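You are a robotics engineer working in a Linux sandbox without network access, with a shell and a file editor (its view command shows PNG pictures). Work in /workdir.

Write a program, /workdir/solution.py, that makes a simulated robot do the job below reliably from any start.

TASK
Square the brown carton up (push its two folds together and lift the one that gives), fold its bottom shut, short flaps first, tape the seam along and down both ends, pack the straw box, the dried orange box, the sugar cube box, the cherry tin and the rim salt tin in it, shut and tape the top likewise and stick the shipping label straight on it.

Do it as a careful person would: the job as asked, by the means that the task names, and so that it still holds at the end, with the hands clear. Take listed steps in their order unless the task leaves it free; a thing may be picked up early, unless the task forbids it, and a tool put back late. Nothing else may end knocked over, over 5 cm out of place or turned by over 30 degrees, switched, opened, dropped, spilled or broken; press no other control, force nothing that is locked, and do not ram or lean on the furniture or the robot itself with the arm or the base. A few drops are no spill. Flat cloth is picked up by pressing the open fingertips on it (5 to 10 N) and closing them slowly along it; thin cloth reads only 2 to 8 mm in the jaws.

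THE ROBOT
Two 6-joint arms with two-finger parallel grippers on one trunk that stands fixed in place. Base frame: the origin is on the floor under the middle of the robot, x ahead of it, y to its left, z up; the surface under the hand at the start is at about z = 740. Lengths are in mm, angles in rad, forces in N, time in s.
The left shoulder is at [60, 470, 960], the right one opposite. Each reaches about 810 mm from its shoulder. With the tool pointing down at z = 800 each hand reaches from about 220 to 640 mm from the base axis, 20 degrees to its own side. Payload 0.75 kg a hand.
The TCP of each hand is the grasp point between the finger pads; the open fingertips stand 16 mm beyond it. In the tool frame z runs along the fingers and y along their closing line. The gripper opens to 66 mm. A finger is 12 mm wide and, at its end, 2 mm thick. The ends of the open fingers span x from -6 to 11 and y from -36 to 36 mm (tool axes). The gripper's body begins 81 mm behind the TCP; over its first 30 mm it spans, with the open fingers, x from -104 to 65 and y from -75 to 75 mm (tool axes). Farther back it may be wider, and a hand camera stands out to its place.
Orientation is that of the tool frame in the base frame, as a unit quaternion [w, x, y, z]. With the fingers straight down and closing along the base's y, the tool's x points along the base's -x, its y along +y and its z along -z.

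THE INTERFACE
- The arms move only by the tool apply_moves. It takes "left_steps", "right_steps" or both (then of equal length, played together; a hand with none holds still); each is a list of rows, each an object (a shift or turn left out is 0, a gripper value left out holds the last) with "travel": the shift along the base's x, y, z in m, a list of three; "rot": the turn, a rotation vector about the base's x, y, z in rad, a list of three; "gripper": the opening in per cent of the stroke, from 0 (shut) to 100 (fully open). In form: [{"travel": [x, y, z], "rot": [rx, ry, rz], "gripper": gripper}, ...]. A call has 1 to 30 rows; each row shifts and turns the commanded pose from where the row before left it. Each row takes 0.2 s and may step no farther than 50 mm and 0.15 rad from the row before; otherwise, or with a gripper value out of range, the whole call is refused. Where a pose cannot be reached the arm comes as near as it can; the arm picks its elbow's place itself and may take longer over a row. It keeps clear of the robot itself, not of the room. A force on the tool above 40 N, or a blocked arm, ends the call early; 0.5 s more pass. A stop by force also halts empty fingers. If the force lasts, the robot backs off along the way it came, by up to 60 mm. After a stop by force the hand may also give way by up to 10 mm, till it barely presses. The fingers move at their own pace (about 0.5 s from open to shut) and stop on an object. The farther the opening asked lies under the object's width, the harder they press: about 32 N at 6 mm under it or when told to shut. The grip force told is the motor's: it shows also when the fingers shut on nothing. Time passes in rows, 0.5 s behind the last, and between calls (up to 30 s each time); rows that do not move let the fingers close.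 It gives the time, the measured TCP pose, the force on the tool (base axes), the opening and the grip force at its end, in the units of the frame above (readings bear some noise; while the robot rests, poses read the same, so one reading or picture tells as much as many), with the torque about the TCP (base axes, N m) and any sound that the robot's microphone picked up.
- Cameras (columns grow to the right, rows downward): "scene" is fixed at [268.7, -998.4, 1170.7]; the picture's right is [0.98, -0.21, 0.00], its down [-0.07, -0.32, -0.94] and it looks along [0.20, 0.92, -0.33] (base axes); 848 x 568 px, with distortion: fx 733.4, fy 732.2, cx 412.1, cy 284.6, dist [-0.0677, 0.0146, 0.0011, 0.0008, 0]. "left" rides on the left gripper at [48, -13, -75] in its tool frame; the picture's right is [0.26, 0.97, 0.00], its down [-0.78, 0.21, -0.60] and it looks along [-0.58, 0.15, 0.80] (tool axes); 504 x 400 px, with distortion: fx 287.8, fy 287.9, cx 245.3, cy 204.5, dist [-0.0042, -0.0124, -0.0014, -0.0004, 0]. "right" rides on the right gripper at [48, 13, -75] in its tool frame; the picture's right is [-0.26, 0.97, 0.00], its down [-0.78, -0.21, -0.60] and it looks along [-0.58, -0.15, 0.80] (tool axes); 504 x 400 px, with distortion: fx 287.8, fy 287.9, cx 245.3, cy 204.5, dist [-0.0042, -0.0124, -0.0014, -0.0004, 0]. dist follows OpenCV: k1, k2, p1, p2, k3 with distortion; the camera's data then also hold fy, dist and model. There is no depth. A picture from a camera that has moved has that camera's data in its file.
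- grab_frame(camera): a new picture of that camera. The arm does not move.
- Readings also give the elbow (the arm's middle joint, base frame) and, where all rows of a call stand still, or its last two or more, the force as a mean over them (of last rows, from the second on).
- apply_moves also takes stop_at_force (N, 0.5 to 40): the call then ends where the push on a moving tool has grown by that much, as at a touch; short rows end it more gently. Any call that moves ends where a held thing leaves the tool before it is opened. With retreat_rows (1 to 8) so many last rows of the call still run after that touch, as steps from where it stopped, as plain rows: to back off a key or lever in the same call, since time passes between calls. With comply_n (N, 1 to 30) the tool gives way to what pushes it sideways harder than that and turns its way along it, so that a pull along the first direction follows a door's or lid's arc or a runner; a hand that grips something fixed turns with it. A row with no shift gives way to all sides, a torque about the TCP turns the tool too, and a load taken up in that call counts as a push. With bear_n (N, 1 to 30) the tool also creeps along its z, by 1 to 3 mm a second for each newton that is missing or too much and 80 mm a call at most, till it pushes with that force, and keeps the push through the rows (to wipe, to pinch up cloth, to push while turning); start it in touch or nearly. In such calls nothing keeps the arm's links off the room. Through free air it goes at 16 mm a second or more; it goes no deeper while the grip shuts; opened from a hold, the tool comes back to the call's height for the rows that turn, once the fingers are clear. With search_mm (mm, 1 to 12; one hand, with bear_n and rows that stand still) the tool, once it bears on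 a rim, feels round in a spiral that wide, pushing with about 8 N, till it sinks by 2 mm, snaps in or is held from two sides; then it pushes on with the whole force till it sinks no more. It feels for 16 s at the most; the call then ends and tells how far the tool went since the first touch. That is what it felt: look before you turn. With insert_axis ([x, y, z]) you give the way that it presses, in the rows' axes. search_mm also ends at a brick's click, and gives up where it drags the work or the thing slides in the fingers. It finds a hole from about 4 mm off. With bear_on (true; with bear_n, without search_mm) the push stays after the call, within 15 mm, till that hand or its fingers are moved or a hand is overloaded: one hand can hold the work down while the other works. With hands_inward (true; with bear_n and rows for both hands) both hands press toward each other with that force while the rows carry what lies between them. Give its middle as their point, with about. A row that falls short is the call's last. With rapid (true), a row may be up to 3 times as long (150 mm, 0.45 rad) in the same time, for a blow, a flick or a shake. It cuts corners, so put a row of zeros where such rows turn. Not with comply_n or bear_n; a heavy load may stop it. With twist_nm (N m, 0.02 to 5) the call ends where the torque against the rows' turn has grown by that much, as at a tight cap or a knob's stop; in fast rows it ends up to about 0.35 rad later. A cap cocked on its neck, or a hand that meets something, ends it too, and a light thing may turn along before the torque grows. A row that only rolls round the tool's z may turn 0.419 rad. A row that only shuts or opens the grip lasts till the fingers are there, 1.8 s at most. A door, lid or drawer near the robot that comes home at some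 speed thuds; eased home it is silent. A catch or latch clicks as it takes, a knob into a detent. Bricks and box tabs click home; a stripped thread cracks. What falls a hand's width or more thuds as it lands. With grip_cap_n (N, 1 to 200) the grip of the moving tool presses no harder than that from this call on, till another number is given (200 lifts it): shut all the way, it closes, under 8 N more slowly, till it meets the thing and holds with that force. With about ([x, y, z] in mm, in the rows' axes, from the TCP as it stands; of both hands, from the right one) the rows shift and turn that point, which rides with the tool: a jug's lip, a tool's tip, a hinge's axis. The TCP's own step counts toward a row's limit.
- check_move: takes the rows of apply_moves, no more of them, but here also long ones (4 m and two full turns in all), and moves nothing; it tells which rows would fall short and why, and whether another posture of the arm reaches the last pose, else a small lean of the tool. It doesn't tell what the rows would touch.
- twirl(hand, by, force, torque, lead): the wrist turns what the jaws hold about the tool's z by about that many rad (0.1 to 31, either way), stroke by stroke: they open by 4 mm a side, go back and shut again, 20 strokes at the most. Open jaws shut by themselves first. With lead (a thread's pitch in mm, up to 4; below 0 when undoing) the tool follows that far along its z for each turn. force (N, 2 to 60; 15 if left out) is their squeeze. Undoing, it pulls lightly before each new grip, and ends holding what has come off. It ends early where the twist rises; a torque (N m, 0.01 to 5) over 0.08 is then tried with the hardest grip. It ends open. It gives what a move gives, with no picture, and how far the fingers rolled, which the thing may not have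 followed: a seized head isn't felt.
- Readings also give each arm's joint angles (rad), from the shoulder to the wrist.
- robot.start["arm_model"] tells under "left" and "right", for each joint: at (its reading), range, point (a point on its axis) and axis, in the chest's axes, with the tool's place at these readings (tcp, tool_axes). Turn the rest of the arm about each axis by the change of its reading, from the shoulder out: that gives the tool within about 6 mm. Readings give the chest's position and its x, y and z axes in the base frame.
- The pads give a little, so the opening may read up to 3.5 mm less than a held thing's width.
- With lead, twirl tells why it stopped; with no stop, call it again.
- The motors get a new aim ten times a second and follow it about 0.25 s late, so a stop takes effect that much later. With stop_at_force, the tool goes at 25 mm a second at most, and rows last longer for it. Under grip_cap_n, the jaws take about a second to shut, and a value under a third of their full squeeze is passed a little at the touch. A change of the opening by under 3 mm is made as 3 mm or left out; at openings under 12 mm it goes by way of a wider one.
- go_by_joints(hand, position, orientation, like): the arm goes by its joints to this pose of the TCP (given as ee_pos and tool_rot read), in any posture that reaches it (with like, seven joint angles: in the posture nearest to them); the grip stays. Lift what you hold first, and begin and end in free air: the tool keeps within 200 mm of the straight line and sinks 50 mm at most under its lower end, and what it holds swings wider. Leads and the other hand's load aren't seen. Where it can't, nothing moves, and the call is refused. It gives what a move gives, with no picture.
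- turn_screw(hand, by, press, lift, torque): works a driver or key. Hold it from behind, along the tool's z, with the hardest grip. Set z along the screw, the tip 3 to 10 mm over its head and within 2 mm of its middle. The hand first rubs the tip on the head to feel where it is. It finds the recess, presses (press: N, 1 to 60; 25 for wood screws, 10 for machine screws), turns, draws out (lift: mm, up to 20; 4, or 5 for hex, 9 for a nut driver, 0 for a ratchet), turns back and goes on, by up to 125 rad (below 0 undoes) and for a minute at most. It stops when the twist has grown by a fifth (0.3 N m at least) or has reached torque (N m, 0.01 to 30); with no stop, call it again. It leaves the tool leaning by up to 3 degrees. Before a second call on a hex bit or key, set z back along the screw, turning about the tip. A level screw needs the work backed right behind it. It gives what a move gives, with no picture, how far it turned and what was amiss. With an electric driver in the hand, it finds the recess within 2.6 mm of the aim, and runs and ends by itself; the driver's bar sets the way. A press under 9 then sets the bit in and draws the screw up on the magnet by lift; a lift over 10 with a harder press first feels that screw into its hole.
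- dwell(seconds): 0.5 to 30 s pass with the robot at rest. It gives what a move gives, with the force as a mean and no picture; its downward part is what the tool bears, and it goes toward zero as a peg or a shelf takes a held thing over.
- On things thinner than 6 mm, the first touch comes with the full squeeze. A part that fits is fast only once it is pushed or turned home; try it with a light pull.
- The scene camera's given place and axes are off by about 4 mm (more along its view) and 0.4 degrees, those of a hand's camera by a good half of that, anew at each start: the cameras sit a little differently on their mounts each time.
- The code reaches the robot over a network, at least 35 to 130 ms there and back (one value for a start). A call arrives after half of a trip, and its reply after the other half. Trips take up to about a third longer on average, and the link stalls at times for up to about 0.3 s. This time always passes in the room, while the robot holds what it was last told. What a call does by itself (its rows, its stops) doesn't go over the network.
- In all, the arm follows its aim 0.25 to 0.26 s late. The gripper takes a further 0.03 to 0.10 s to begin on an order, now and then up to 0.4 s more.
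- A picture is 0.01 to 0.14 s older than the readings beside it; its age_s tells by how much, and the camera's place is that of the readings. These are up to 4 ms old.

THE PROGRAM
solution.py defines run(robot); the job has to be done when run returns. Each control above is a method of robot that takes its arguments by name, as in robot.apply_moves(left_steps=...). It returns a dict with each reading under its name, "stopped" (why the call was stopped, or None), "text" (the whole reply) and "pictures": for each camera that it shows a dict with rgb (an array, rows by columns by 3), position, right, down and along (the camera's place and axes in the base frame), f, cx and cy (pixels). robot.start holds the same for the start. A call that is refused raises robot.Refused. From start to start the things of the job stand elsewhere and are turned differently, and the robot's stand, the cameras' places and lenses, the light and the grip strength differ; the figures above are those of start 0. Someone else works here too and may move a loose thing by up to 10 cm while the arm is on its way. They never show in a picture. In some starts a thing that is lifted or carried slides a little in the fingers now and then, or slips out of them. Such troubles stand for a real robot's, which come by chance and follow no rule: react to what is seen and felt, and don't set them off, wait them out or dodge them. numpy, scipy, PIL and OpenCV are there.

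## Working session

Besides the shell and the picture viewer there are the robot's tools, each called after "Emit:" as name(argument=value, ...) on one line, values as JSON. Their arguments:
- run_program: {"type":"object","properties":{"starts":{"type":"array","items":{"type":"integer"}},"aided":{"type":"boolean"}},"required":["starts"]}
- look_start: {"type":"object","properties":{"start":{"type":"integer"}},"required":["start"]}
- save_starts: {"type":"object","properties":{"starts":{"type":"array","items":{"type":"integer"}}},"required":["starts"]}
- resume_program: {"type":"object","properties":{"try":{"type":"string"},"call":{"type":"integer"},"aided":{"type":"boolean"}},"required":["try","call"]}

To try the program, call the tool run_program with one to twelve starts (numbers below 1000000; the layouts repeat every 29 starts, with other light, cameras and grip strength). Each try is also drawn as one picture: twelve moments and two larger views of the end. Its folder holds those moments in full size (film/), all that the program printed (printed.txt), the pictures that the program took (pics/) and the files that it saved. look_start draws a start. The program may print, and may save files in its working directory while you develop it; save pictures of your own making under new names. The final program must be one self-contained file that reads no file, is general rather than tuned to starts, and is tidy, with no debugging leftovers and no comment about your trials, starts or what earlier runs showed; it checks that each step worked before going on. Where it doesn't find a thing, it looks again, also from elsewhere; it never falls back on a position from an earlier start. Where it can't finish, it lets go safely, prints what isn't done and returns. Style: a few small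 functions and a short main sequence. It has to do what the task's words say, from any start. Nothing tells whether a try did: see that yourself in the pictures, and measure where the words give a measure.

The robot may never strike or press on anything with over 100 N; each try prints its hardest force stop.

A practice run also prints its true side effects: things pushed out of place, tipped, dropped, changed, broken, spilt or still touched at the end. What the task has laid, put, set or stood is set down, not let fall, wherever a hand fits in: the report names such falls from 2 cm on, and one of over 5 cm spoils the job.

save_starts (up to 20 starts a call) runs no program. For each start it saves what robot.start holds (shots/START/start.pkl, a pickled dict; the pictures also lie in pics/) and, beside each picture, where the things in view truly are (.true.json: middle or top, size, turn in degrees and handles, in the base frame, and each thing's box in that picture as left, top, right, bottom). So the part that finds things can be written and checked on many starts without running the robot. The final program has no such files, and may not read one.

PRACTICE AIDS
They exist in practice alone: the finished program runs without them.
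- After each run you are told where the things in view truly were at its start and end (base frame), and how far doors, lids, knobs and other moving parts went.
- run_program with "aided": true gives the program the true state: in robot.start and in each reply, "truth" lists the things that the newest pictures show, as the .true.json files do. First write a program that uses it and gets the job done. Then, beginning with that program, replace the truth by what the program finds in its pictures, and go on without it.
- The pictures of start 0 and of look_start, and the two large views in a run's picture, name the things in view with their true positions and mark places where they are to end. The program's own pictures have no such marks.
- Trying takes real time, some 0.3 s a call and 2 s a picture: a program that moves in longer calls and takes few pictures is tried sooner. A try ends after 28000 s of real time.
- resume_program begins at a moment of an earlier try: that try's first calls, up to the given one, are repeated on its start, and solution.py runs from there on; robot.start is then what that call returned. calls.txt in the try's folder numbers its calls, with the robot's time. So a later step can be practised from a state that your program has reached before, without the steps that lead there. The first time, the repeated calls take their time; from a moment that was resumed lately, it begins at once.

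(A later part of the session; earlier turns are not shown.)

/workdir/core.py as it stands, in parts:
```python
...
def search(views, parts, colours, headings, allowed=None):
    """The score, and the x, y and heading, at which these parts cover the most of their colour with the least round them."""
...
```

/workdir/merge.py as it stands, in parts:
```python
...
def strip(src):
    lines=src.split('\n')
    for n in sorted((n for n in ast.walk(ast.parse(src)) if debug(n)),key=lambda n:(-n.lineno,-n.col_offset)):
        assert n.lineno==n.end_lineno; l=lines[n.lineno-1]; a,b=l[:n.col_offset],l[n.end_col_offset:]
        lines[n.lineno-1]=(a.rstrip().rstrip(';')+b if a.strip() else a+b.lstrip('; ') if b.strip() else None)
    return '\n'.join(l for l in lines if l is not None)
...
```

```bash
cd /workdir && cat see.py; cat whole.py gun.py dev.py merge.py head.txt
```

```text
from core import *
from operator import itemgetter, methodcaller


# ---------------------------------------------------------------- the things on the table

class Thing:
    """Something that lies on the table: how it looks, the room that it takes and where it was last seen."""

    def __init__(self, name, parts, colours, headings, span, bulk=None, least=0.3):
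        self.name, self.colours, self.span, self.bulk, self.least = name, colours, span, bulk, least
        self.shapes = [(np.array(parts), headings)]
        self.parts, self.headings = self.shapes[0]
        self.pose, self.floor = None, 0

    @property
    def size(self):
        return np.ptp(self.parts, axis=(0, 1))

    def solids(self):
        return [(self.pose @ pose(centre), size) for centre, size in self.bulk or [(Z * self.size[2] / 2, self.size)]]

    @property
    def tumbled(self):
        return self.parts is not self.shapes[0][0]

    @property
    def round(self):
        return len(self.headings) == 1

    def rim(self, at):
        return apply(at, lattice(self.size * (-0.5, -0.5, 0.3), self.size * (0.5, 0.5, 0.3), 15))

    def allowed(self, grid):
        """Where it may be: near its last place, or else within its span of y and short of the leaflet."""
        if self.pose is not None:
            return np.linalg.norm(grid - self.pose[:2, 3], axis=-1) < 140
        return (self.span[0] < grid[..., 1]) & (grid[..., 1] < self.span[1]) & (grid[..., 0] < self.span[2])

    def heading(self, seen, last):
        return (seen + 90) % 180 - 90

    def find(self, views, tumbled=False):
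        """True if the pictures show it. Glare may hide its colour but for its edges, so its last place is tried too."""
        last = vec(0, 0, 0) if self.pose is None else vec(*self.pose[:2, 3], bearing(self.pose[:3, 0]))
        best = -1, None, None
        self.dbg = 0, last, 0
        for i, (parts, headings) in enumerate(self.shapes if tumbled else self.shapes[:1]):
            score, guess = search(views, parts, self.colours, headings, self.allowed)
            for start in [guess] * int(score > self.least - 0.05) + [last] * (self.pose is not None):
                place, matched = fit(layers(views, self.colours), lambda x: apply(on_table(*x, self.floor), parts),
                                     start, vec(30, 30, 30), (12, 6, 3, 3), 4)
                if matched > self.least + 0.2 * (i > 0) and matched + score - 0.2 * (i > 0) > best[0]:
                    best = matched + score - 0.2 * (i > 0), place, (parts, headings); self.dbg = score, place, matched
        _, place, shape = best
        if shape:
            self.parts, self.headings = shape
            self.pose = on_table(*place[:2], self.heading(place[2], last[2]), self.floor)
        return shape is not None


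class Item(Thing):
    """A box or a tin. Its slot tells where it goes, along and across the carton, and how the hand has to lean there."""

    def __init__(self, name, size, tint, slot):
        (length, width, height), headings = size, range(-90, 90, 10)
        if length == width:
            shapes = [(drum(0 * Z, width, height), [0]), (drum(0 * Z, width, height)[:, [0, 2, 1]], headings)]
        else:
            shapes = [(block(0 * Z, sides), headings) for sides in (size, (length, height, width), (width, height, length))]
        super().__init__(name, [], methodcaller("tinted", *tint), None, (-160, 720, 800))
        self.shapes = [(np.array([corners + Z * corners[:, 2].max()]), headings) for corners, headings in shapes]
        (self.parts, self.headings), self.tint, self.slot = self.shapes[0], np.array(tint), slot

    def heading(self, seen, last):
        """Of those that look alike, the nearest to the last one."""
        return last if self.round else last + (seen - last + 90) % 180 - 90


def all_items():
    return [Item("straw box", (140, 36, 26), (-0.62, 0.2), (-40, -40, 15)),
            Item("dried orange box", (85, 52, 34), (1.14, 0.03), (-68, 40, 28)),
            Item("sugar cube box", (70, 46, 30), (-0.36, -0.4), (18, 40, 0)),
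            Item("cherry tin", (52, 52, 40), (0.91, -0.54), (87, 48, -26)),
            Item("rim salt tin", (54, 54, 28), (0, 0.46), (66, -42, -14))]


def red(view):
    inside = ramp(-view.green, 0.08, 0.22) * ramp(view.bright, 22, 35)
    return inside, (1 - inside) * ramp(view.bright, 45, 60)


GUN_PARTS = np.array([np.tile(block((-88, -17, 0), (129, 19.5, 35.5)), (8, 1)), drum(vec(36.5, 9.5, 0), 108, 48)])


def tape_gun():
    bulk = [((-88, -17, 24), (130, 20, 48)), ((36, 9, 29), (100, 100, 58)), ((115, -35, 29), (80, 56, 58))]
    handle, hub = GUN_PARTS[0] + Z * 29, drum(vec(36.5, 9.5, 55), 74, 3)
    return Thing("tape gun", [handle, hub], red, range(-50, 51, 5), (-560, -150, 700), bulk, 0.55)


def paper(view):
    white = ramp(view.warm, 0.0, -0.1) * ramp(np.abs(view.green), 0.2, 0.1) * ramp(view.bright, 70, 110)
    return white, 1 - white


LABEL = vec(114, 76, 0.2)


def shipping_label(flat):
    """It lies on its feeder, well to the right of the flat carton and of the leaflet behind that."""
    span, bulk = (flat[1, 3] - 640, flat[1, 3] - 280, 700), [((12, 0, 38), (138, 100, 76))]
    return Thing("shipping label", [block(Z * 75, LABEL)], paper, range(-60, 61, 5), span, bulk)


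def aim_camera(arm, target, offsets):
    """Joint angles that show the target from the first of these offsets that the arm reaches."""
    for offset in offsets:
        for down in (X, turn(Z, -45 * arm.side) @ X, turn(Z, 45 * arm.side) @ X):
            tool = viewpoint(arm, target + offset, target, down)
            if ease(arm, [tool]) > 0.15:
                return arm.solve(tool)
    raise Failed(f"the {arm.name} camera cannot be aimed at {np.round(target)}")


def look_at(rig, arm, x, y):
    """A picture of this place on the table, from over the carton's height."""
    target = vec(x, y, TABLE)
    back = (arm.shoulder + X * 150 - target) * (1, 1, 0)
    rig.swing({arm: aim_camera(arm, target, [back * share + Z * 380 for share in np.arange(0.1, 1, 0.1)])}, {arm: STROKE})
    return rig.look(arm)


def seek(rig, thing, tumbled=False):
    """Look straight at the thing, from where it was last seen or else from where it shows on its side of the table."""
    arm, last = rig.left if thing.span[1] > 0 else rig.right, thing.pose
    for spot in None, (450, 330), (580, 150), (600, 450), (350, 520), (330, 200), (560, -50), (350, -50):
        if spot:
            thing.pose, thing.floor, tumbled = None, 0, True
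            thing.find([look_at(rig, arm, spot[0], spot[1] * arm.side)], True)
        views = []
        for by in [] if thing.pose is None else [(0, 0), (-45, 30), (-45, -30)]:
            views.append(look_at(rig, arm, *thing.pose[:2, 3] + by))
            expected = thing.pose
            if thing.find(views[-2:], tumbled) and gap(expected, thing.pose)[0] < 40:
                return
    thing.pose = last
    raise Failed(f"the {thing.name} was not found")


def gun_in_hand(rig):
    """The pose of the hand on the gun, from the red handle and the amber roll as its camera sees them."""
    view = rig.look(rig.right)
    red, amber = ramp(-view.green, 0.12, 0.3), ramp(view.warm + view.green, 0.55, 0.9)

    def grip(x):
        return pose(x[:3], turn(Z, x[3]) @ turn(Y, -x[4]) @ turn(X, 180))

    x, matched = fit([(view, (red, 1 - red), slice(1)), (view, (amber, 1 - amber), slice(1, 2))],
                     lambda x: apply(view.tool @ inverse(grip(x)), GUN_PARTS),
                     vec(-51, -17, -3, 0, 46), vec(8, 1, 4, 1, 10), (30, 15, 8, 4, 4))
    rig.dbg = x, matched
    if matched < 0.2 or not 25 < x[4] < 62:
        raise Failed("the tape gun does not sit well in the hand")
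    return grip(x)


def label_at(rig, expected, pivot, droop):
    """The label's pose, from the left camera, if it were not bent down at the pivot by about this angle."""
    def placed(x):
        return expected @ pose(pivot + (*x[:2], 0), turn(Z, x[2]))

    for offset in (-130, 110, 230), (-60, 190, 220):
        rig.swing({rig.left: aim_camera(rig.left, expected[:3, 3], [offset + vec(-0.6, 1, 0) * more for more in (0, 40, 80)])},
                  {rig.left: STROKE})
        x, matched = fit(layers([rig.look(rig.left)], paper),
                         lambda x: apply(placed(x) @ pose(axes=turn(Y, x[3])), [block(-pivot, LABEL)]),
                         vec(0, 0, 0, droop), vec(5, 5, 6, 1 + droop / 6), (30, 15, 7, 3, 3), 4)
        rig.dbg = x, matched; print('label', x, matched)
        if matched > 0.35:
            return placed(x) @ pose(-pivot)
    raise Failed("the shipping label is not where it should be")


OPEN, SHORT_SHUT, SHUT = (0, 0, 0, 0), (0, 78, 0, 78), (90, 90, 90, 90)
FLAP_STATES = [OPEN, (0, 0, 0, 78), (0, 78, 0, 0), SHORT_SHUT, (0, 80, 50, 80), (50, 80, 0, 80), (50, 80, 50, 80), SHUT]
STRAYS = [(dx, dy, 0) for dx in (-60, 0, 60) for dy in (-60, 0, 60)] + [(0, 0, turned) for turned in (-60, -30, 30, 60)]


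def locate(rig, guess, upper=OPEN, arms=None, squares=(90,)):
    """Look at the carton. Returns its pose, the angle at its folds and the state of the flaps at its z end."""
    lying, arms, views = guess[2, 1] > 0.5, arms or rig.arms, []
    lower = [90 * (guess[2, 3] < TABLE + 70 and not lying)] * 4

    def placed(x):
        height = TABLE + BOARD + WIDTH / 2 * sin(x[3]) if lying else guess[2, 3]
        return pose((*guess[:2, 3] + x[:2], height), turn(Z, x[2]) @ guess[:3, :3])

    def shape(x):
        return apply(placed(x), carton_parts(x[3], lower, x[4:]))

    def fitted(*start):
        return fit(layers(views, View.cardboard), shape, vec(*start), vec(30, 30, 10, 10, 4, 4, 4, 4), (30, 15, 7, 3, 3), 9)

    for back, aside, lookers in (60, 230, arms), (130, 120, arms[-1:]), (-20, 290, arms):
        offsets = [vec(-back - more, aside + more, 330) for more in (0, 50, 100)]
        rig.swing({arm: aim_camera(arm, guess[:3, 3], offsets * vec(1, arm.side, 1)) for arm in lookers},
                  {arm: STROKE for arm in lookers})
        views += [rig.look(arm) for arm in lookers]
        if len(views) > 1:
            x, matched = fitted(0, 0, 0, squares[0], *upper)
            if matched < 0.62:
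                x, matched = max((fitted(*stray, square, *upper) for square in squares for stray in STRAYS), key=itemgetter(1))
            flaps = max(FLAP_STATES, key=lambda state: overlap(views, View.cardboard, shape(np.r_[x[:4], state])))
            if flaps != upper and not lying:
                x, matched = fitted(*x[:4], *flaps)
            rig.dbg = x, matched
            if matched > 0.5:
                return placed(x), x[3], flaps
    raise Failed("the carton was not found where it should be")


def shows_inside(rig, carton, item):
    """True if the item's colour shows in the open carton. Paled by glare it counts too, unless it then looks like cardboard."""
    tints = [1.15 * item.tint] + [0.4 * item.tint - (0.12, 0)] * int(abs(item.tint[1]) > 0.1)
    floor = apply(carton, lattice((-115, -80, -20), (115, 80, -20), 3))
    for along in item.slot[0], -60, 60:
        target = apply(carton, (along, 0, 0))
        back = unit((rig.left.shoulder - target) * (1, 1, 0))
        rig.swing({rig.left: aim_camera(rig.left, target, [back * by + Z * 330 for by in range(40, 200, 30)])}, {rig.left: STROKE})
        view = rig.look(rig.left)
        share = max((view.sample(view.tinted(*tint)[0], floor) > 0.9).mean() for tint in tints)
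        print('  inside', item.name, round(share, 3))
        if share > 0.01:
            return True
    return False


# ---------------------------------------------------------------- reach and room

def stretch(arm, tool):
    return np.linalg.norm(apply(tool, -Z * HAND) - arm.shoulder)


def ease(arm, poses):
    """How far (rad, or dm of reach) the arm stays from its limits on the way through these poses."""
    margin, last = 1, None
    for tool in poses:
        found = [q for q in arm.solutions(tool, 0) if q[4] > 0]
        if not found or last is not None and np.abs(found[0] - last).max() > 2:
            return -1
        last = found[0]
        margin = min(margin, (605 - stretch(arm, tool)) / 100, last[4] - 0.1,
                     *(last - arm.offset - LOW), *(HIGH - last + arm.offset))
    return margin


def easiest(arm, ways, enough=0.3):
    """The first of these lists of poses that the arm follows with ease, or else the easiest."""
    return max(ways, key=lambda poses: min(enough, ease(arm, poses)))


def higher(arm, tool, height, reach=592):
    """So much higher, and nearer to the shoulder where the arm would not reach."""
    out = apply(tool, -Z * HAND) + Z * height - arm.shoulder
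    excess = np.linalg.norm(out[:2]) - np.sqrt(max(reach ** 2 - out[2] ** 2, 0))
    return shifted(tool, Z * height - unit(out * (1, 1, 0)) * max(excess, 0))


def lattice(low, high, spacing=25):
    axes = [np.linspace(a, b, int(np.ceil((b - a) / spacing)) + 1) for a, b in zip(low, high)]
    return np.stack(np.meshgrid(*axes), -1).reshape(-1, 3)


PLATFORM = pose((32, 0, 683)), (348, 1600, 348)      # that the arms stand on, and the margin that the robot keeps
HAND_BODY = np.vstack([lattice((-22, -75, -105), (22, 75, -78), 27), lattice((45, -30, -97), (65, 30, -75), 30),
                       lattice((-104, -22, -135), (-60, 22, -97), 22), lattice((-30, -30, -225), (30, 30, -105), 60)])
FINGER = np.array([(x, y, z) for z, xs, thick in ((16, (-1.2, 8.6), 2), (5, (-4, 11), 7), (-6, (-7, 13), 12),
                                                  (-28, (-17, 20), 17), (-50, (-27, 27), 20)) for x in xs for y in (0, thick)])


def hand_at(tool, opening):
    finger = FINGER + Y * opening / 2
    return apply(tool, np.vstack([HAND_BODY, finger, finger * (1, -1, 1)]))


def clearance(points, solids):
    """The least distance from the points to the boxes, each a pose and a size; below 0 inside one."""
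    least = 1000
    for centre, size in solids:
        beyond = np.abs(apply(inverse(centre), points)) - np.divide(size, 2)
        least = min(least, (np.linalg.norm(np.maximum(beyond, 0), axis=-1) + np.minimum(beyond.max(-1), 0)).min())
    return least
import sys; sys.path.insert(0,'/workdir')
from gun import *
import job
job.Rig=DevRig
run=logged(job.run)
from dev import *
from steps import *
ROLLER=vec(142,-50,0)
def gun_at(roller,s,psi):
    u=-Z*cos(psi)-s*sin(psi); w=np.cross(Z,s)
    return pose(roller,axes_from(w,x=u))@pose(-ROLLER)
def gs(g,tag=''):
    t=g.truth['red tape gun']; R=g.right
    print(g.n,tag,'gun',t['centre'],t['yaw'],t['tilt'],'in hand',np.round(apply(inverse(R.tool),np.array([t['centre'],t['handles'][0]])+(4,-2,0))).tolist() if 'red tape gun' in g.seen else None,{k:g.truth[k] for k in g.seen if 'tape' in k and 'gun' not in k})
def held(g):
    T=g.truth['red tape gun']; p=apply(inverse(g.right.tool),np.array([T['centre'],T['handles'][0]])+(4,-2,0)); d=p[0]-p[1]
    beta=np.degrees(np.arctan2(d[2],d[0])); w=unit(np.cross(d,-Y)); u=turn(w,-np.degrees(np.arctan2(17,93.5)))@unit(d)
    return inverse(pose(p[0],np.column_stack([u,np.cross(w,u),w]))),beta
def dense(key,step=25):
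    out=[key[0]]
    for a,b in zip(key,key[1:]):
        a,b=np.array(a,float),np.array(b,float); n=int(np.ceil(max(np.linalg.norm((b-a)[:2]),abs(b-a)[2]*3.3)/step))
        out+=[a+(b-a)*(i+1)/n for i in range(n)]
    return out
class Tp:
    def __init__(t,g,c,h):
        t.g,t.c,t.s=g,vec(*c),level(h+90); t.known=set(g.truth); t.H,_=held(g)
    def P(t,a,z,psi,x=0): return gun_at(t.c+t.s*a+Z*z+np.cross(Z,t.s)*x,t.s,psi)@t.H
    def rip(t): return 'heard: rip' in t.g.reply['text']
    def rep(t,tag,ang=True):
        g=t.g; R=g.right; h,b=held(g); r=apply(R.tool@inverse(h),ROLLER)-t.c; F=g.force(R); u=(R.tool@inverse(h))[:3,0]
        print(f'#{g.n} {tag} beta {b:.0f} roller along {r@t.s:.0f} across {r@np.cross(Z,t.s):.0f} z {r[2]:.0f} psi {np.degrees(np.arctan2(-u@t.s,-u[2])):.0f} F {F@t.s:.0f} {F[2]:.0f}',{k:g.truth[k] for k in g.seen if k not in t.known} or '',end=' ')
        g.angles() if ang else print()
def _gun(g,tag=''):
    T=g.truth['red tape gun']; H,b=held(g); R=g.right
    print(f'#{g.n} {tag} gun',T['centre'],T['yaw'],T['tilt'],T['foot_top_z'][0],'grip at',np.round(H[:3,3],1),f'beta {b:.1f} w {g.width(R)} F',g.reply['right_gripper_force'],'e',np.round(R.tool[:3,3]-R.goal[:3,3]),np.round(R.read[3:],2),'' if 'red tape gun' in g.seen else 'STALE')
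DevRig.gun=_gun
def true_gun(g):
    T=g.truth['red tape gun']; return pose(np.array(T['centre'])+(4,-2,0),turn(Z,T['yaw']))
def _tp(g,C,stage):
    R=g.right; h,b=held(g); G=inverse(C)@R.tool@inverse(h); r=apply(G,ROLLER); u=G[:3,0]; F=g.force(R)@C[:3,:3]
    e=(R.tool[:3,3]-R.goal[:3,3])@C[:3,:3]
    print(f'#{g.n} to {np.round(stage).astype(int)} beta {b:.0f} roller {r[0]:.0f} {ON_BOTTOM-r[2]:.0f} across {r[1]:.0f} psi {np.degrees(np.arctan2(-u[0],-u[2])):.0f} F {F[0]:.0f} {F[2]:.0f} e {np.round(e)}',end=' '); g.angles()
DevRig.tp=_tp
def logged(f):
    import contextlib,traceback
    def run(robot):
        with open('log.txt','w',buffering=1) as o, contextlib.redirect_stdout(o):
            try: f(robot); print('DONE')
            except Failed as e: print('FAILED',e); cv2.imwrite('p_999_scene.png',robot.grab_frame(camera='scene')['pictures']['scene']['rgb'][:,:,::-1])
            except Exception: print('FAILED',traceback.format_exc()[-900:])
        L=open('log.txt').read().split('\n'); print('\n'.join(l[:110] for l in L if l.startswith(('Trying','FAILED','Stopped','The carton','label off'))), [l[8:] for l in L if l.startswith('== mark')][-1:])
    return run
import pickle,sys,os
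from core import *
np.set_printoptions(suppress=True,linewidth=200,precision=2)
class DevRig(Rig):
    n=0; verbose=True
    def __init__(s,robot):
        s.truth={}; s.mem={}; s.states={}; super().__init__(robot)
    def take(s,r):
        s.seen=[]
        for t in r.get('truth') or []: s.truth[t['name']]=t; s.seen.append(t['name'])
        return super().take(r)
    def call(s,control,**k):
        r=super().call(control,**k); s.n+=1
        if control=='apply_moves':
            with open('load.pkl','ab') as f: pickle.dump([(a.name,a.q,a.true_joints(a.read),a.slack,s.force(a),np.array(r[a.name+'_wrist_torque'])) for a in s.arms],f)
        extra=[l for l in r['text'].split('\n') if not l.startswith(('stops so far','left_','right_','time_s','chest','left joints','right joints','pictures','truth'))]
        if extra and control!='grab_frame': print(f'  #{s.n} >>',extra)
        return r
    def show(s,tag='',*arms):
        for a in arms or s.arms:
            t,g=a.tool,a.goal
            print(f"#{s.n} {tag} {a.name[0]} p{np.round(t[:3,3]).astype(int)} e{np.round(t[:3,3]-g[:3,3],1)} er{np.round(np.degrees(rotvec(t[:3,:3]@g[:3,:3].T)),1)} F{np.round(s.force(a)).astype(int)} w{s.width(a)} q{np.round(a.read,1)}")
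    def snap(s,cam='scene',tag=''):
        cam=getattr(cam,'name',cam)
        r=s.call('grab_frame',camera=cam); p=r['pictures'][cam]; name=f'p_{s.n:03d}{tag}_{cam}'
        cv2.imwrite(name+'.png',p['rgb'][:,:,::-1])
        pickle.dump(dict(pic=p,truth=r.get('truth'),r={k:v for k,v in s.reply.items() if k not in('pictures','truth')},arms=s.arms,tones=s.tones),open(name+'.pkl','wb'))
        return p
    def look(s,arm=None,tag=''):
        name=arm.name if arm else 'scene'
        view=View(s.snap(name,tag),arm); s.tones.setdefault(name,view.balance(s.tones.get(name))); return view
    def angles(s,tag=''):
        import io,contextlib
        b=io.StringIO()
        with contextlib.redirect_stdout(b): s._angles('')
        l=b.getvalue().split(' ',1)[1].strip(); print(f'#{s.n} {tag}',l if l!=getattr(s,'_last','') else '='); s._last=l
    def _angles(s,tag=''):
        t=s.truth; c=t.get('brown carton',{}); i=t.get('brown carton inside',{})
        short=lambda k:''.join(w[0] if w not in('back','bottom') else {'back':'k','bottom':'B'}[w] for w in k.split()[2:]).replace('tf','T').replace('Bf','B')
        print(f'#{s.n} {tag}','front' ,c.get('centre') if 'brown carton' in s.seen else None,c.get('yaw'),c.get('tilt'),'in',i.get('top'),i.get('yaw'),' '.join(f"{short(k)}={t[k]['now']:.{1 if 'wall' in k else 0}f}" for k in sorted(s.seen) if 'now' in t[k] and 'carton' in k and abs(t[k]['now'])>.9 and 'back wall' not in k))
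    def item(s,it,tag,arm=None,grip=None):
        t=s.truth.get({'tape gun':'red tape gun'}.get(it.name,it.name),{}); fresh='' if t.get('name') in s.seen else 'STALE'
        out=f"#{s.n} {it.name[:6]} {tag} true {t.get('centre')} {t.get('yaw')} tilt {t.get('tilt')} {fresh}"
        if tag=='seen': out+=f" est {np.round(it.dbg[1],1)} score {it.dbg[0]:.2f} m {it.dbg[2]:.2f}"
        if arm: out+=f" w {s.width(arm)} e {np.round(arm.tool[:3,3]-arm.goal[:3,3],1)} F {np.round(s.force(arm))}"
        if grip is not None: out+=f" held {np.round(apply(arm.tool@inverse(grip),Z*it.size[2]/2),1)}"
        print(out)
    def lab(s,tag):
        t=s.truth['shipping label']; print(f'#{s.n} label {tag}',t['centre'],t['yaw'],'tilt',t['tilt'],t['foot_top_z'],{k:v for k,v in t.items() if k not in('name','centre','size','yaw','tilt','foot_top_z','box')} if tag=='dabbed' else '','' if 'shipping label' in s.seen else 'STALE','e',np.round(s.right.tool[:3,3]-s.right.goal[:3,3]),'F',np.round(s.force(s.right)),np.round(s.force(s.left)))
    def where(s,C,square=0,flaps=()):
        print(f'#{s.n} located',np.round(C[:3,3],1),round(bearing(C[:3,0])-90,1),'sq',round(square,1),np.round(flaps),'m',round(s.dbg[1],2),end=' | '); s.angles()
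    def mark(s,name):
        while name in s.states: name+='2'
        d={k:v for k,v in s.__dict__.items() if k not in('robot','reply','states')}
        s.states[name]=pickle.dumps(d); pickle.dump(s.states,open('marks.pkl','wb')); print(f'== mark {name} at call {s.n}')
    @classmethod
    def resume(cls,robot,run,name):
        s=cls.__new__(cls); s.states=pickle.load(open(f'/workdir/runs/{run}/marks.pkl','rb'))
        s.__dict__.update(pickle.loads(s.states[name])); s.robot=robot; s.heard=''
        s.states={k:s.states[k] for k in list(s.states)[:list(s.states).index(name)+1]}
        for a in s.arms: a.adrift=getattr(a,'adrift',False); a.load=np.pad(a.load,(0,6-len(a.load)))
        s.take(robot.start); pickle.dump(s.states,open('marks.pkl','wb')); return s
DOWN=turn(Y,180)
def cal0(rig):
    rig.left.offset=np.radians([0.53,-0.1,0.1,-0.14,-2.0,0.3]); rig.left.mount=vec(3.8,1.4,-3.6,*np.radians([.19,-.43,0]))
    rig.right.offset=np.radians([1.48,0.0,-0.02,-3.08,-1.0,1.97]); rig.right.mount=vec(-1.9,-.2,2.5,*np.radians([-.25,-.15,0]))
    for a in rig.arms: rig.resync(a)
def viewpose(arm,eye,at,down):
    return pose(eye,axes_from(np.array(at,float)-eye,y=np.array(down,float)))@inverse(arm.camera)
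def load(f):
    d=pickle.load(open(f,'rb')); cam=f.split('_')[-1][:-4]
    arm={'left':d['arms'][0],'right':d['arms'][1]}.get(cam); v=View(d['pic'],arm); v.d=d; v.balance(d.get('tones',{}).get(cam)); return v
def ortho(v,frame,ur,vr,s=3,grid=20,gamma=.55):
    """picture of the xy plane of frame; x to the right, y up"""
    u=np.arange(ur[0],ur[1],1/s); w=np.arange(vr[1],vr[0],-1/s); U,V=np.meshgrid(u,w)
    uv=v.project(apply(frame,np.stack([U,V,0*U],-1))).astype(np.float32)
    im=cv2.remap(v.rgb[:,:,::-1],uv[...,0],uv[...,1],cv2.INTER_CUBIC); im=np.clip(255*(im/255.)**gamma,0,255).astype(np.uint8); o=im.copy()
    for a in range(int(np.ceil(ur[0]/grid))*grid,ur[1],grid):
        c=int((a-ur[0])*s); cv2.line(o,(c,0),(c,9999),(0,255,0),1); cv2.putText(im,str(a),(c+2,12),0,.4,(0,255,255),1)
    for a in range(int(np.ceil(vr[0]/grid))*grid,vr[1],grid):
        c=int((vr[1]-a)*s); cv2.line(o,(0,c),(9999,c),(0,255,0),1); cv2.putText(im,str(a),(2,c-2),0,.4,(0,255,255),1)
    return cv2.addWeighted(im,.75,o,.25,0)

def overlay(v,parts,colours=None,size=200,pad=14,reach=3):
    marks,at,n=outline(v,parts,spacing=4)
    if len(at)<5: return None
    c=(at.min(0)+at.max(0))/2; r=np.ptp(at,axis=0).max()/2+pad; s=size/2/r
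    M=np.array([[s,0,size/2-s*c[0]],[0,s,size/2-s*c[1]]]); im=cv2.warpAffine(v.rgb[:,:,::-1],M,(size,size),flags=cv2.INTER_CUBIC)
    im=np.clip(255*(im/255.)**.7,0,255).astype(np.uint8); P=lambda p:tuple(np.round(M@np.r_[p,1]).astype(int).tolist())
    if colours:
        f,e=find_steps(*colours(v),at,n,reach)
        for p in e[f]: cv2.circle(im,P(p),1,(255,0,0),-1)
    for p in at: cv2.circle(im,P(p),0,(0,255,0),-1)
    return im
def sheet(ims,cols,name='/workdir/v/m.png'):
    ims=[i for i in ims if i is not None]; ims+=[ims[0]*0]*(-len(ims)%cols)
    cv2.imwrite(name,np.vstack([np.hstack(ims[k:k+cols]) for k in range(0,len(ims),cols)]))
"""core + see + steps + job -> final.py, without the development hooks"""
import ast,re,sys
HOOKS={'angles','show','snap','gun','tp','item','where','mark','lab'}
def debug(node):
    if isinstance(node,ast.Assign):
        t=ast.unparse(node.targets[0]); return t.endswith('.dbg') or t.startswith('rig.mem')
    if isinstance(node,ast.Expr) and isinstance(node.value,ast.Call):
        f=node.value.func
        if isinstance(f,ast.Attribute) and ast.unparse(f.value)=='rig' and f.attr in HOOKS: return True
        if isinstance(f,ast.Name) and f.id=='print': return not ast.unparse(node.value.args[0]).lstrip('f').startswith(("'Trying","\"Trying","'The carton","\"Stopped","'Stopped"))
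    return False
def strip(src):
    lines=src.split('\n')
    for n in sorted((n for n in ast.walk(ast.parse(src)) if debug(n)),key=lambda n:(-n.lineno,-n.col_offset)):
        assert n.lineno==n.end_lineno; l=lines[n.lineno-1]; a,b=l[:n.col_offset],l[n.end_col_offset:]
        lines[n.lineno-1]=(a.rstrip().rstrip(';')+b if a.strip() else a+b.lstrip('; ') if b.strip() else None)
    return '\n'.join(l for l in lines if l is not None)
imports,body=set(),[]
for f in 'core see steps job'.split():
    out=[]
    for l in strip(open(f+'.py').read()).split('\n'):
        if re.match(r'(import|from) ',l):
            if '*' not in l: imports.add(l)
        else: out.append(l)
    body.append('\n'.join(out).strip('\n'))
std=sorted(l for l in imports if not re.search('cv2|numpy|scipy',l)); ext=sorted((l for l in imports if l not in std),key=lambda l:(l[0]=='f',l))
open('final.py','w').write(open('head.txt').read()+'\n'.join(std)+'\n\n'+'\n'.join(ext)+'\n\n'+'\n\n\n'.join(body)+'\n')
src=open('final.py').read(); compile(src,'final.py','exec')
print(len(src.split('\n')),'lines; longest',max(map(len,src.split('\n'))),'; semicolons:',[l.strip()[:60] for l in src.split('\n') if re.search(r'\); ',l)])
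"""Erect a flat carton, tape its bottom, pack five things in it, tape its top and stick a label on it.

The arms are soft and their readings are off, so they are first calibrated on pictures of the flat carton, and every
move is aimed beyond its goal by what sag, friction and load will take. Lengths are in mm, forces in N, and angles in
degrees unless they are the joints'.
"""
```

```bash
cd /workdir && cat tp.py; python3 tp.py 104 | cut -c1-220
```

```text
import re,sys,glob
for f in sorted(glob.glob(f'runs/{sys.argv[1]}_start*/log.txt')):
    row=''; heard=''
    for l in open(f):
        if 'heard:' in l: heard=''.join(w.strip()[0] for w in re.search(r"heard: ([^']*)'",l)[1].split(','))
        if 'in hand' in l: row=f.split('/')[1][-2:]+' '; heard=''
        m=re.match(r'#\d+ to \[\s*(\S+)\s+(\S+)\s+(\S+)\] beta (\S+) roller (\S+) (\S+) across (\S+) psi (\S+) F (\S+) (\S+)',l)
        if m:
            a,d=int(m[1]),int(m[2])
            if (a,d) in((-136,55),(-136,8),(136,9),(136,27),(136,60),(118,-12)) or len(sys.argv)>2: row+=f'|{m[5]},{m[6]} F{m[9]},{m[10]} '+(f'x{m[7]} ' if a==118 else '')
            row+=heard.upper()+(' ' if heard else ''); heard=''
        if l.startswith('rips'): print(row+heard.upper(),l[5:].strip()); row=''
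        if l.startswith(('Trying','Stopped')) and row: print(row,l[:60].strip()); row=''
00 |-143,55 F-8,-5 R R R |109,-11 F-11,-3 x8 RRRR |132,13 F16,-1 R |130,12 F15,-2 |132,33 F11,-5 R |130,62 F8,1 R S [1, 6, 3] True
00 |-143,58 F-9,-5 R SR |119,-7 F-6,-2 x21 S  Trying again, as too little tape stuck to the seam.
00 |-142,56 F-9,-4 R |122,-7 F-4,-0 x27 S  Trying again, as too little tape stuck to the seam.
00 |-141,61 F-10,-5 R |122,-6 F-6,-2 x23 S  Stopped, as too little tape stuck to the seam. Not done: shu
01 |-134,60 F-7,-6 R R R |118,-11 F-8,-2 x4 RRRR |139,9 F14,-3 R |141,11 F13,-4 |141,30 F11,-5 R |140,59 F8,2 R S [1, 6, 3] True
01 |-133,57 F-11,-4 R SR R R |118,-11 F-8,1 x5 RRRR |139,13 F9,-6 R |141,14 F10,-6 |140,33 F14,-6 R |141,60 F8,2 RSR S  [2, 6, 4] True
02 |-138,61 F-7,-5 |-138,64 F-9,-4 R R R |116,-12 F-10,-5 x11 RRRR |134,12 F10,-5 |134,12 F13,-3 |135,33 F5,-8 R |134,61 F5,1 |133,15 F10,-4 R |134,16 F10,-5 |135,40 F11,-7 R |135,67 F7,2 S [1, 6, 3] True
02 |-138,58 F-8,-7 |-139,64 F-9,-5 |-137,67 F-9,-6  Trying again, as the tape did not stick to the carton's end.
02 |-140,62 F-10,-5 |-139,62 F-9,-5 R SR R R |112,-12 F-8,-0 x14 SRR |135,14 F14,-4 |135,14 F12,-6 |133,36 F6,-7 |135,65 F4,1 SR SR |135,19 F14,-5 SR |135,19 F14,-5 |135,41 F9,-9 |135,69 F7,1 RSR S  [2, 4, 5] True
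05 |-144,61 F-7,-5 |-143,66 F-9,-5 |-146,69 F-13,-2 R R R |106,-11 F-9,-3 x-5 RRRR |129,18 F15,-2 |129,18 F12,-3 |129,39 F15,-3 |127,68 F5,2 |128,20 F13,-3 |128,20 F12,-4 |130,42 F15,-3 |129,73 F6,1 |128,24 F15,-3 R |128
05 |-144,57 F-10,-5 |-146,63 F-10,-3 |-145,65 F-12,-4 RSR R R |106,-11 F-9,0 x-2 RRRR |128,17 F11,-7 |129,17 F11,-6 |128,36 F14,-6 |128,67 F5,1 |129,20 F8,-7 |128,20 F7,-6 |127,42 F6,-7 |127,72 F7,2 RSR S  [2, 6, 2] True
87 |-136,59 F-8,-5 R R R |116,-11 F-9,-2 x0 RRRR |137,9 F10,-5 R |137,9 F9,-4 |139,35 F14,-4 R |139,65 F7,2 R S [1, 6, 3] True
87 |-134,58 F-11,-5 R SR R R |111,-12 F-7,0 x2 RRRR |139,15 F15,-5 R |139,15 F14,-6 |138,37 F10,-7 R |139,67 F7,2 RSR S  [2, 7, 4] True
89 |-141,61 F-9,-4 R R R |110,-11 F-9,-0 x0 RRRR |133,12 F15,-4 R |133,13 F11,-5 |133,33 F15,-4 R |132,62 F7,1 R S [1, 6, 3] True
89 |-139,59 F-10,-6 R SR R R |110,-11 F-7,2 x1 RRRR |132,12 F15,-6 R |134,14 F15,-7 |134,33 F15,-7 R |131,61 F7,2 RSR S  [2, 6, 4] True
90 |-141,58 F-10,-3 R R R |108,-12 F-10,-2 x2 RRRRR |132,15 F15,-2 R |132,15 F14,-3 |134,37 F16,-3 R |133,64 F6,1 S [1, 7, 2] True
90 |-140,60 F-9,-7 RSR R R |109,-11 F-8,-0 x3 RRRR |134,15 F16,-4 R |133,15 F15,-5 |134,39 F11,-8 R |134,67 F7,2 RSR S  [2, 6, 4] True
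91 |-141,56 F-10,-3 R R R |116,-10 F-8,-2 x5 RRRR |130,8 F12,-4 R |130,8 F11,-4 |132,31 F11,-4 |132,63 F5,1 R S [1, 6, 2] True
91 |-140,57 F-10,-5 RSR SR R |112,-11 F-8,0 x15 RRRR |133,11 F6,-7 R |134,12 F5,-6 |134,34 F11,-7 |132,62 F6,1 RSR S  [2, 6, 3] True
93 |-139,59 F-8,-5 |-137,67 F-12,-2 R |122,-12 F-9,-3 x36 S  Trying again, as a move was cut short (stopped in row 6 (rig
95 |-136,56 F-11,-3 R R R |115,-12 F-11,-1 x6 RRRR |135,10 F16,-2 R |136,11 F14,-4 |136,30 F16,-4 R |137,58 F8,2 R S [1, 6, 3] True
95 |-136,56 F-9,-5 RSR R R |111,-11 F-8,0 x5 RRRR |135,9 F12,-4 R |135,9 F12,-6 |136,33 F12,-6 R |136,60 F8,1 RSR S  [2, 6, 4] True
97 |-155,63 F-9,-3 R R R |94,-11 F-8,-2 x-1 RRRR |118,13 F17,-3 R |119,13 F16,-3 |117,33 F10,-5 R |117,64 F7,2 R S [1, 6, 3] True
97 |-155,61 F-12,-5 R SR R R |96,-12 F-8,-0 x1 RRRR |120,13 F10,-6 R |119,13 F9,-5 |120,36 F13,-7 R |120,64 F7,1 RSR S  [2, 6, 4] True
99 |-140,54 F-9,-3 R |129,-5 F-8,-5 x27 S  Trying again, as a move was cut short (stopped in row 7 (rig
```

```bash
cd /workdir && grep -n "mark gun" -A48 runs/104_start93/log.txt | cut -c1-230 | head -80
```

```text
87:== mark gun at call 252
88-#255 to [-152   55   11] beta 48 roller -157 52 across 3 psi 11 F 6 -9 e [-3.  1.  6.] #255  front [348.0, -140.0, 876.0] -33.0 90 in [395.0, -67.0, 921.0] -33.0 kB=90 fB=90 lB=90 lT=1 lw=87.7 rB=90
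89-#256 to [-148   55   11] beta 47 roller -153 58 across 6 psi 11 F -5 -0 e [-2.  0. -1.] #256  =
90-#257 to [-148   55   11] beta 47 roller -153 58 across 6 psi 11 F -6 -2 e [-2.  0. -1.] #257  =
91-#261 to [-136   55   11] beta 47 roller -139 59 across 5 psi 13 F -8 -5 e [ 5. -2. -1.] #261  =
92-#262 to [-136    9   15] beta 47 roller -140 13 across 1 psi 17 F -5 -10 e [ 5. -4. -2.] #262  =
93-#263 to [-148    9   15] beta 48 roller -154 6 across 4 psi 15 F 5 -10 e [-2.  0.  6.] #263  =
94-#264 to [-148   55   11] beta 47 roller -154 52 across 5 psi 12 F 0 -1 e [-1.  0.  6.] #264  =
95-#268 to [-136   55   11] beta 48 roller -137 67 across 5 psi 13 F -12 -2 e [ 6. -2. -8.] #268  =
96-  #269 >> ['heard: rip']
97-#269 to [-136    9   15] beta 47 roller -139 19 across 4 psi 17 F -6 -10 e [ 7. -3. -7.] #269  =
98-#270 to [-102  -15   24] beta 47 roller -107 -11 across 6 psi 24 F -3 2 e [-1. -1.  1.] #270  =
99-again (array([-55.56, -16.6 ,  -8.87,  -1.05,  53.71]), np.float64(0.4778761061946903))
100-#272 to [-102  -15   24] beta 47 roller -103 -20 across 25 psi 23 F 1 -11 e [-1.  1.  5.] #272  =
101-#273 to [-102  -12   24] beta 47 roller -100 -12 across 28 psi 23 F -0 6 e [-0.  1. -1.] #273  =
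102-#274 to [-60 -12  26] beta 47 roller -62 -12 across 30 psi 26 F -1 7 e [-3.  0. -3.] #274  =
103-  #280 >> ['heard: snap']
104-#280 to [118 -12  53] beta 46 roller 122 -12 across 36 psi 53 F -9 -3 e [ 1.  1. -3.] #280  front [348.0, -140.0, 876.0] -33.0 90 in [395.0, -67.0, 921.0] -33.0 kB=90 kT=1 fB=90 lB=90 lw=87.7 rB=90
105-#281 to [148 -12  55] beta 46 roller 155 -13 across 35 psi 53 F -14 -9 e [-0.  2.  5.] #281  front [348.0, -139.0, 876.0] -33.0 90 in [395.0, -66.0, 921.0] -33.0 kB=90 kT=2 fB=53 lB=90 lw=87.7 rB=90
106-#286 back gun [564.0, -416.0, 945.0] -6.0 60 797.0 grip at [-59.5 -14.8 -11.9] beta 48.0 w 21.9 F 21.7 e [ 0. -1. 11.] [-0.03  1.83 -2.9 ] 
107-#287 nose down gun [580.0, -414.0, 846.0] -7.0 34 736.0 grip at [-58.6 -14.7 -11.2] beta 46.7 w 21.9 F 21.4 e [ 3.  2. 11.] [-0.13  0.83 -2.82] 
108-  #289 >> ['stopped in row 6 (right hand): the force on the tool passed its limit at 50 N (the readings are from after the stop); the commanded pose is now the measured one']
109-Trying again, as a move was cut short (stopped in row 6 (right hand): the force on the tool passed its limit at 50 N (the readings are from after the stop); the commanded pose is now the measured one).
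110-#294 back gun [563.0, -417.0, 944.0] -7.0 60 795.0 grip at [-58.9 -14.7 -11.9] beta 47.7 w 21.9 F 13.1 e [-1. -1. 10.] [-0.03  1.82 -2.9 ] 
111-#295 nose down gun [582.0, -414.0, 845.0] -6.0 34 736.0 grip at [-58.8 -15.4 -10.4] beta 47.3 w 22.1 F 13.6 e [ 6.  2. 12.] [-0.13  0.83 -2.83] 
112-  #297 >> ['stopped in row 6 (right hand): the force on the tool passed its limit at 45 N (the readings are from after the stop); the commanded pose is now the measured one']
113-Trying again, as a move was cut short (stopped in row 6 (right hand): the force on the tool passed its limit at 45 N (the readings are from after the stop); the commanded pose is now the measured one).
114-#302 back gun [564.0, -415.0, 949.0] -6.0 60 801.0 grip at [-59.2 -14.7 -11.7] beta 47.7 w 21.9 F 12.7 e [ 0. -1. 15.] [-0.03  1.83 -2.9 ] 
115-#303 nose down gun [582.0, -413.0, 846.0] -6.0 34 735.0 grip at [-59.1 -15.5 -10.2] beta 47.3 w 22.1 F 13.4 e [ 5.  2. 13.] [-0.13  0.83 -2.82] 
116-  #305 >> ['stopped in row 6 (right hand): the force on the tool passed its limit at 51 N (the readings are from after the stop); the commanded pose is now the measured one']
117-Trying again, as a move was cut short (stopped in row 6 (right hand): the force on the tool passed its limit at 51 N (the readings are from after the stop); the commanded pose is now the measured one).
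118-#310 back gun [563.0, -415.0, 947.0] -6.0 60 799.0 grip at [-60.3 -14.9 -11.8] beta 47.7 w 21.9 F 13.4 e [-1. -0. 14.] [-0.03  1.83 -2.9 ] 
119-#311 nose down gun [581.0, -417.0, 845.0] -6.0 33 735.0 grip at [-59.3 -15.1  -9.7] beta 46.8 w 22.1 F 13.0 e [ 5. -1. 12.] [-0.13  0.83 -2.83] 
120-  #313 >> ['stopped in row 6 (right hand): the force on the tool passed its limit at 50 N (the readings are from after the stop); the commanded pose is now the measured one']
121-Trying again, as a move was cut short (stopped in row 6 (right hand): the force on the tool passed its limit at 50 N (the readings are from after the stop); the commanded pose is now the measured one).
122-Trying again, as the carton was not found where it should be.
123-Stopped, as the carton was not found where it should be. Not done: shutting and taping the bottom; turning the carton upright; packing the five things; shutting and taping the top; sticking the label on.
124-DONE
```

```bash
cd /workdir && cat > t50.py <<'E'
import re,sys,glob
rows=[]
for f in sorted(glob.glob('runs/*_start*/log.txt')):
    n=int(f.split('/')[1][:3])
    if n<int(sys.argv[1]): continue
    cur=None
    for l in open(f):
        if l.startswith('in hand'):
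            v=re.findall(r'-?\d+\.?\d*',l.replace('float64',''))
            cur=dict(run=f.split('/')[1],est=float(v[4]),yaw=float(v[3]),m=float(v[5]),ac=[],be=[],F=lastF); rows.append(cur)
        m=re.search(r'hanging gun.* beta (\S+) w (\S+) F (\S+)',l)
        if m: lastF=float(m[3]); hb=float(m[1])
        if l.startswith('again') and cur:
            v=re.findall(r'-?\d+\.?\d*',l.replace('float64','')); cur['again']=float(v[4]); cur['ac'].append('|'); 
        m=re.match(r'#\d+ to \[\s*(\S+)\s+(\S+)\s+(\S+)\] beta (\S+) roller (\S+) (\S+) across (\S+) psi (\S+) F (\S+) (\S+)',l)
        if m and cur:
            a,d=int(m[1]),int(m[2])
            if (a,d) in((-152,55),(-136,9),(-102,-15),(-60,-12),(118,-12),(136,60)): cur['ac'].append(f'{m[7]}({m[4]})')
        if l.startswith('rips') and cur: cur['res']=l[5:].strip()
        if l.startswith(('Trying','Stopped')) and cur and 'res' not in cur: cur['res']=l[14:50]
for r in rows: print(r['run'],'F',r['F'],'est',r['est'],r.get('again',''),' '.join(r['ac']),r.get('res'))
E
python3 t50.py 96 | cut -c1-190
```

```text
097_start59 F 31.9 est 50.89  1(51) 4(51) 3(50) 4(50) [1, 6, 3] True
097_start59 F 32.5 est 45.05  -6(47) -6(47) -2(47) -7(48) [2, 6, 3] True
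097_start63 F 25.9 est 46.37  1(46) -1(47) 0(47) 3(45) [1, 6, 3] True
097_start63 F 25.9 est 48.17  -1(49) 2(49) 1(49) -1(49) [2, 6, 3] True
097_start65 F 32.5 est 42.55  -3(43) -3(44) 2(43) 6(42) [1, 7, 3] True
097_start65 F 32.7 est 42.6  -4(43) -9(46) -8(46) -4(45) [2, 7, 4] True
097_start67 F 23.7 est 52.29  -2(53) as the right arm cannot reach [ 545.
097_start69 F 32.4 est 42.02  3(42) 2(42) 1(42) 6(40) [1, 7, 3] True
097_start69 F 32.8 est 41.55  1(42) 2(42) 0(42) 1(41) [2, 6, 4] True
097_start74 F 32.4 est 44.7  -7(46) -7(47) -0(47) 5(44) [1, 7, 3] True
097_start74 F 33.0 est 44.65  -8(46) -11(48) -2(47) -5(47) [2, 7, 4] True
097_start75 F 32.4 est 39.2  -6(40) -2(40) -3(41) 4(38) [1, 6, 3] True
097_start75 F 32.7 est 38.93  -6(40) -7(41) -4(40) -1(39) [2, 7, 4] True
097_start79 F 21.6 est 42.58  -8(44) -14(46) -6(44) 0(42) [1, 5, 2] True
097_start79 F 21.9 est 45.41  -8(47) -14(49) -8(48) -11(48) [2, 6, 3] True
097_start82 F 30.2 est 40.58  -2(41) -5(43) -2(41) -2(41) [1, 6, 3] True
097_start82 F 30.6 est 43.39  -1(44) -3(46) -4(45) -3(44) [2, 7, 4] True
097_start83 F 24.9 est 45.64  -5(46) -3(46) -2(47) 3(45) [1, 6, 2] True
097_start83 F 24.6 est 41.78  -5(42) -30(50) -27(50) as too little tape stuck to the seam
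097_start83 F 24.5 est 43.02  -4(44) -8(45) -4(45) -4(45) [3, 7, 4] True
097_start84 F 32.6 est 47.15  -9(47) -12(49) -6(49) -3(47) [1, 6, 3] True
097_start84 F 32.6 est 46.54  -10(47) -11(48) -8(48) -6(47) [2, 7, 4] True
097_start86 F 32.1 est 40.46  -5(42) -3(42) -1(42) 4(40) [1, 6, 3] True
097_start86 F 32.6 est 40.56  -3(42) -4(42) -1(42) -3(43) [2, 6, 4] True
104_start100 F 32.4 est 49.5 50.1 5(49) 5(49) 6(49) | 8(49) 9(49) 8(48) 8(48) [1, 6, 3] True
104_start100 F 32.3 est 48.94 51.19 6(48) 5(48) 7(48) | 16(48) 21(47) 21(46) as too little tape stuck to the seam
104_start100 F 32.7 est 46.88 51.03 1(46) 2(46) 4(46) | 18(47) 22(46) 27(44) as too little tape stuck to the seam
104_start100 F 32.5 est 46.88 51.29 1(47) 0(47) 2(46) | 20(46) 24(46) 23(45) o little tape stuck to the seam. Not
104_start101 F 32.5 est 42.41 43.98 -1(43) -1(44) -3(44) | 3(44) 6(44) 4(44) 11(43) [1, 6, 3] True
104_start101 F 32.0 est 48.87 49.92 1(49) 0(50) -0(50) | 4(50) 7(50) 5(50) 3(51) [2, 6, 4] True
104_start102 F 19.3 est 51.67 53.94 2(51) -1(51) -4(52) -3(52) | 6(52) 7(52) 11(51) 7(52) 8(52) [1, 6, 3] True
104_start102 F 19.4 est 44.9  -3(45) -13(48) -21(50) -21(50) as the tape did not stick to the car
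104_start102 F 19.9 est 49.05 52.52 2(49) -1(50) -5(50) -4(50) | 8(50) 14(50) 14(50) 12(50) 11(51) [2, 4, 5] True
104_start105 F 20.0 est 43.5 46.06 -11(45) -12(45) -14(45) -14(45) -19(47) | -7(46) -5(46) -5(46) -3(46) -4(46) -7(47) [1, 6, 2] True
104_start105 F 20.1 est 47.44 49.39 -5(47) -10(48) -12(49) -13(49) -11(49) | -1(49) 1(49) -2(50) -7(51) -5(51) [2, 6, 2] True
104_start87 F 29.5 est 39.97 40.37 -2(40) -6(41) -6(41) | -4(41) 0(41) 0(41) 5(39) [1, 6, 3] True
104_start87 F 28.1 est 42.03 43.51 -5(43) -4(43) -7(43) | -1(43) 1(43) 2(43) 1(44) [2, 7, 4] True
104_start89 F 32.2 est 41.21 42.82 -6(42) -9(43) -11(43) | -5(43) 1(43) 0(43) 2(42) [1, 6, 3] True
104_start89 F 32.4 est 41.02 42.88 -9(42) -10(43) -12(43) | -5(43) -1(43) 1(43) -0(43) [2, 6, 4] True
104_start90 F 28.3 est 43.46 45.73 1(44) -3(44) -6(44) | 1(44) 6(44) 2(44) 1(44) [1, 7, 2] True
104_start90 F 28.5 est 42.44 45.63 -7(43) -8(44) -12(45) | 2(45) 4(45) 3(44) 2(44) [2, 6, 4] True
104_start91 F 25.8 est 45.16 46.92 -1(46) -4(47) -4(47) | 1(47) 6(46) 5(47) 7(46) [1, 6, 2] True
104_start91 F 25.8 est 45.03 50.11 -1(45) -6(48) -10(49) | 8(48) 12(48) 15(48) 10(48) [2, 6, 3] True
104_start93 F 22.3 est 48.28 53.71 3(48) 1(47) 4(47) 6(47) | 25(47) 30(47) 36(46) as a move was cut short (stopped in 
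104_start95 F 32.8 est 41.81 43.72 -5(42) -3(43) -7(43) | 2(43) 5(43) 6(43) 7(42) [1, 6, 3] True
104_start95 F 32.8 est 41.23 43.27 -7(42) -6(43) -6(43) | 2(43) 5(43) 5(43) 3(43) [2, 6, 4] True
104_start97 F 32.4 est 42.09 43.35 2(42) -1(42) -1(42) | 0(42) 4(42) -1(41) -3(41) [1, 6, 3] True
104_start97 F 32.6 est 42.1 44.33 1(43) -3(43) -5(43) | 3(43) 6(43) 1(43) 0(42) [2, 6, 4] True
104_start99 F 28.8 est 50.47 56.12 5(49) 3(50) 1(50) | 21(50) 26(50) 27(50) as a move was cut short (stopped in 
```

```bash
cd /workdir && ls runs/104_start93 | grep -E "p_2(5|7)" ; ls runs/104_start99 | grep -E "p_2(5|7)"; grep -n "mark gun\|again" -B1 runs/104_start102/log.txt | cut -c1-100; python3 - <<'E'
import cv2,numpy as np,glob,re
ims=[]
for s in (93,99,102,105):
    L=open(f'runs/104_start{s}/log.txt').read().split('\n')
    i=[k for k,l in enumerate(L) if l.startswith('again')][0]
    n=int(re.match(r'#(\d+)',L[i-1])[1])+1
    j=[k for k,l in enumerate(L) if l.startswith('== mark gun')][0]
    m=int(L[j].split()[-1])
    for k in (m,n): ims.append(cv2.imread(f'runs/104_start{s}/p_{k:03d}_right.png'))
cv2.imwrite('v/m.png',np.vstack([np.hstack(ims[0::2]),np.hstack(ims[1::2])]))
E
```

```text
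p_252_right.pkl
p_252_right.png
p_271_right.pkl
p_271_right.png
p_255_right.pkl
p_255_right.png
82-in hand (array([-53.46, -15.36,  -2.84,   0.35,  51.67]), np.float64(0.4068627450980392))
83:== mark gun at call 235
--
94-#251 to [-102  -15   24] beta 52 roller -107 -11 across -3 psi 25 F -3 2 e [ 0. -2. -1.] #251  fr
95:again (array([-57.14, -15.14,  -3.14,  -0.36,  53.94]), np.float64(0.4714285714285714))
--
220-in hand (array([-51.69, -15.4 ,  -5.46,   0.75,  44.9 ]), np.float64(0.39896373056994816))
221:== mark gun2 at call 533
--
239-#562 tape g seen true [520.0, -368.0, 769.0] -3.0 tilt 0 STALE est [ 521.4 -369.5   -2.9] score 
240:Trying again, as the tape did not stick to the carton's end.
--
262-in hand (array([-52.45, -15.44,  -5.34,   0.55,  49.05]), np.float64(0.38613861386138615))
263:== mark gun22 at call 631
--
275-#647 to [-102  -15   24] beta 50 roller -105 -10 across -4 psi 24 F -3 -1 e [ 1. -1. -2.] #647  
276:again (array([-55.71, -15.45,  -5.83,  -0.17,  52.52]), np.float64(0.4694835680751174))
```

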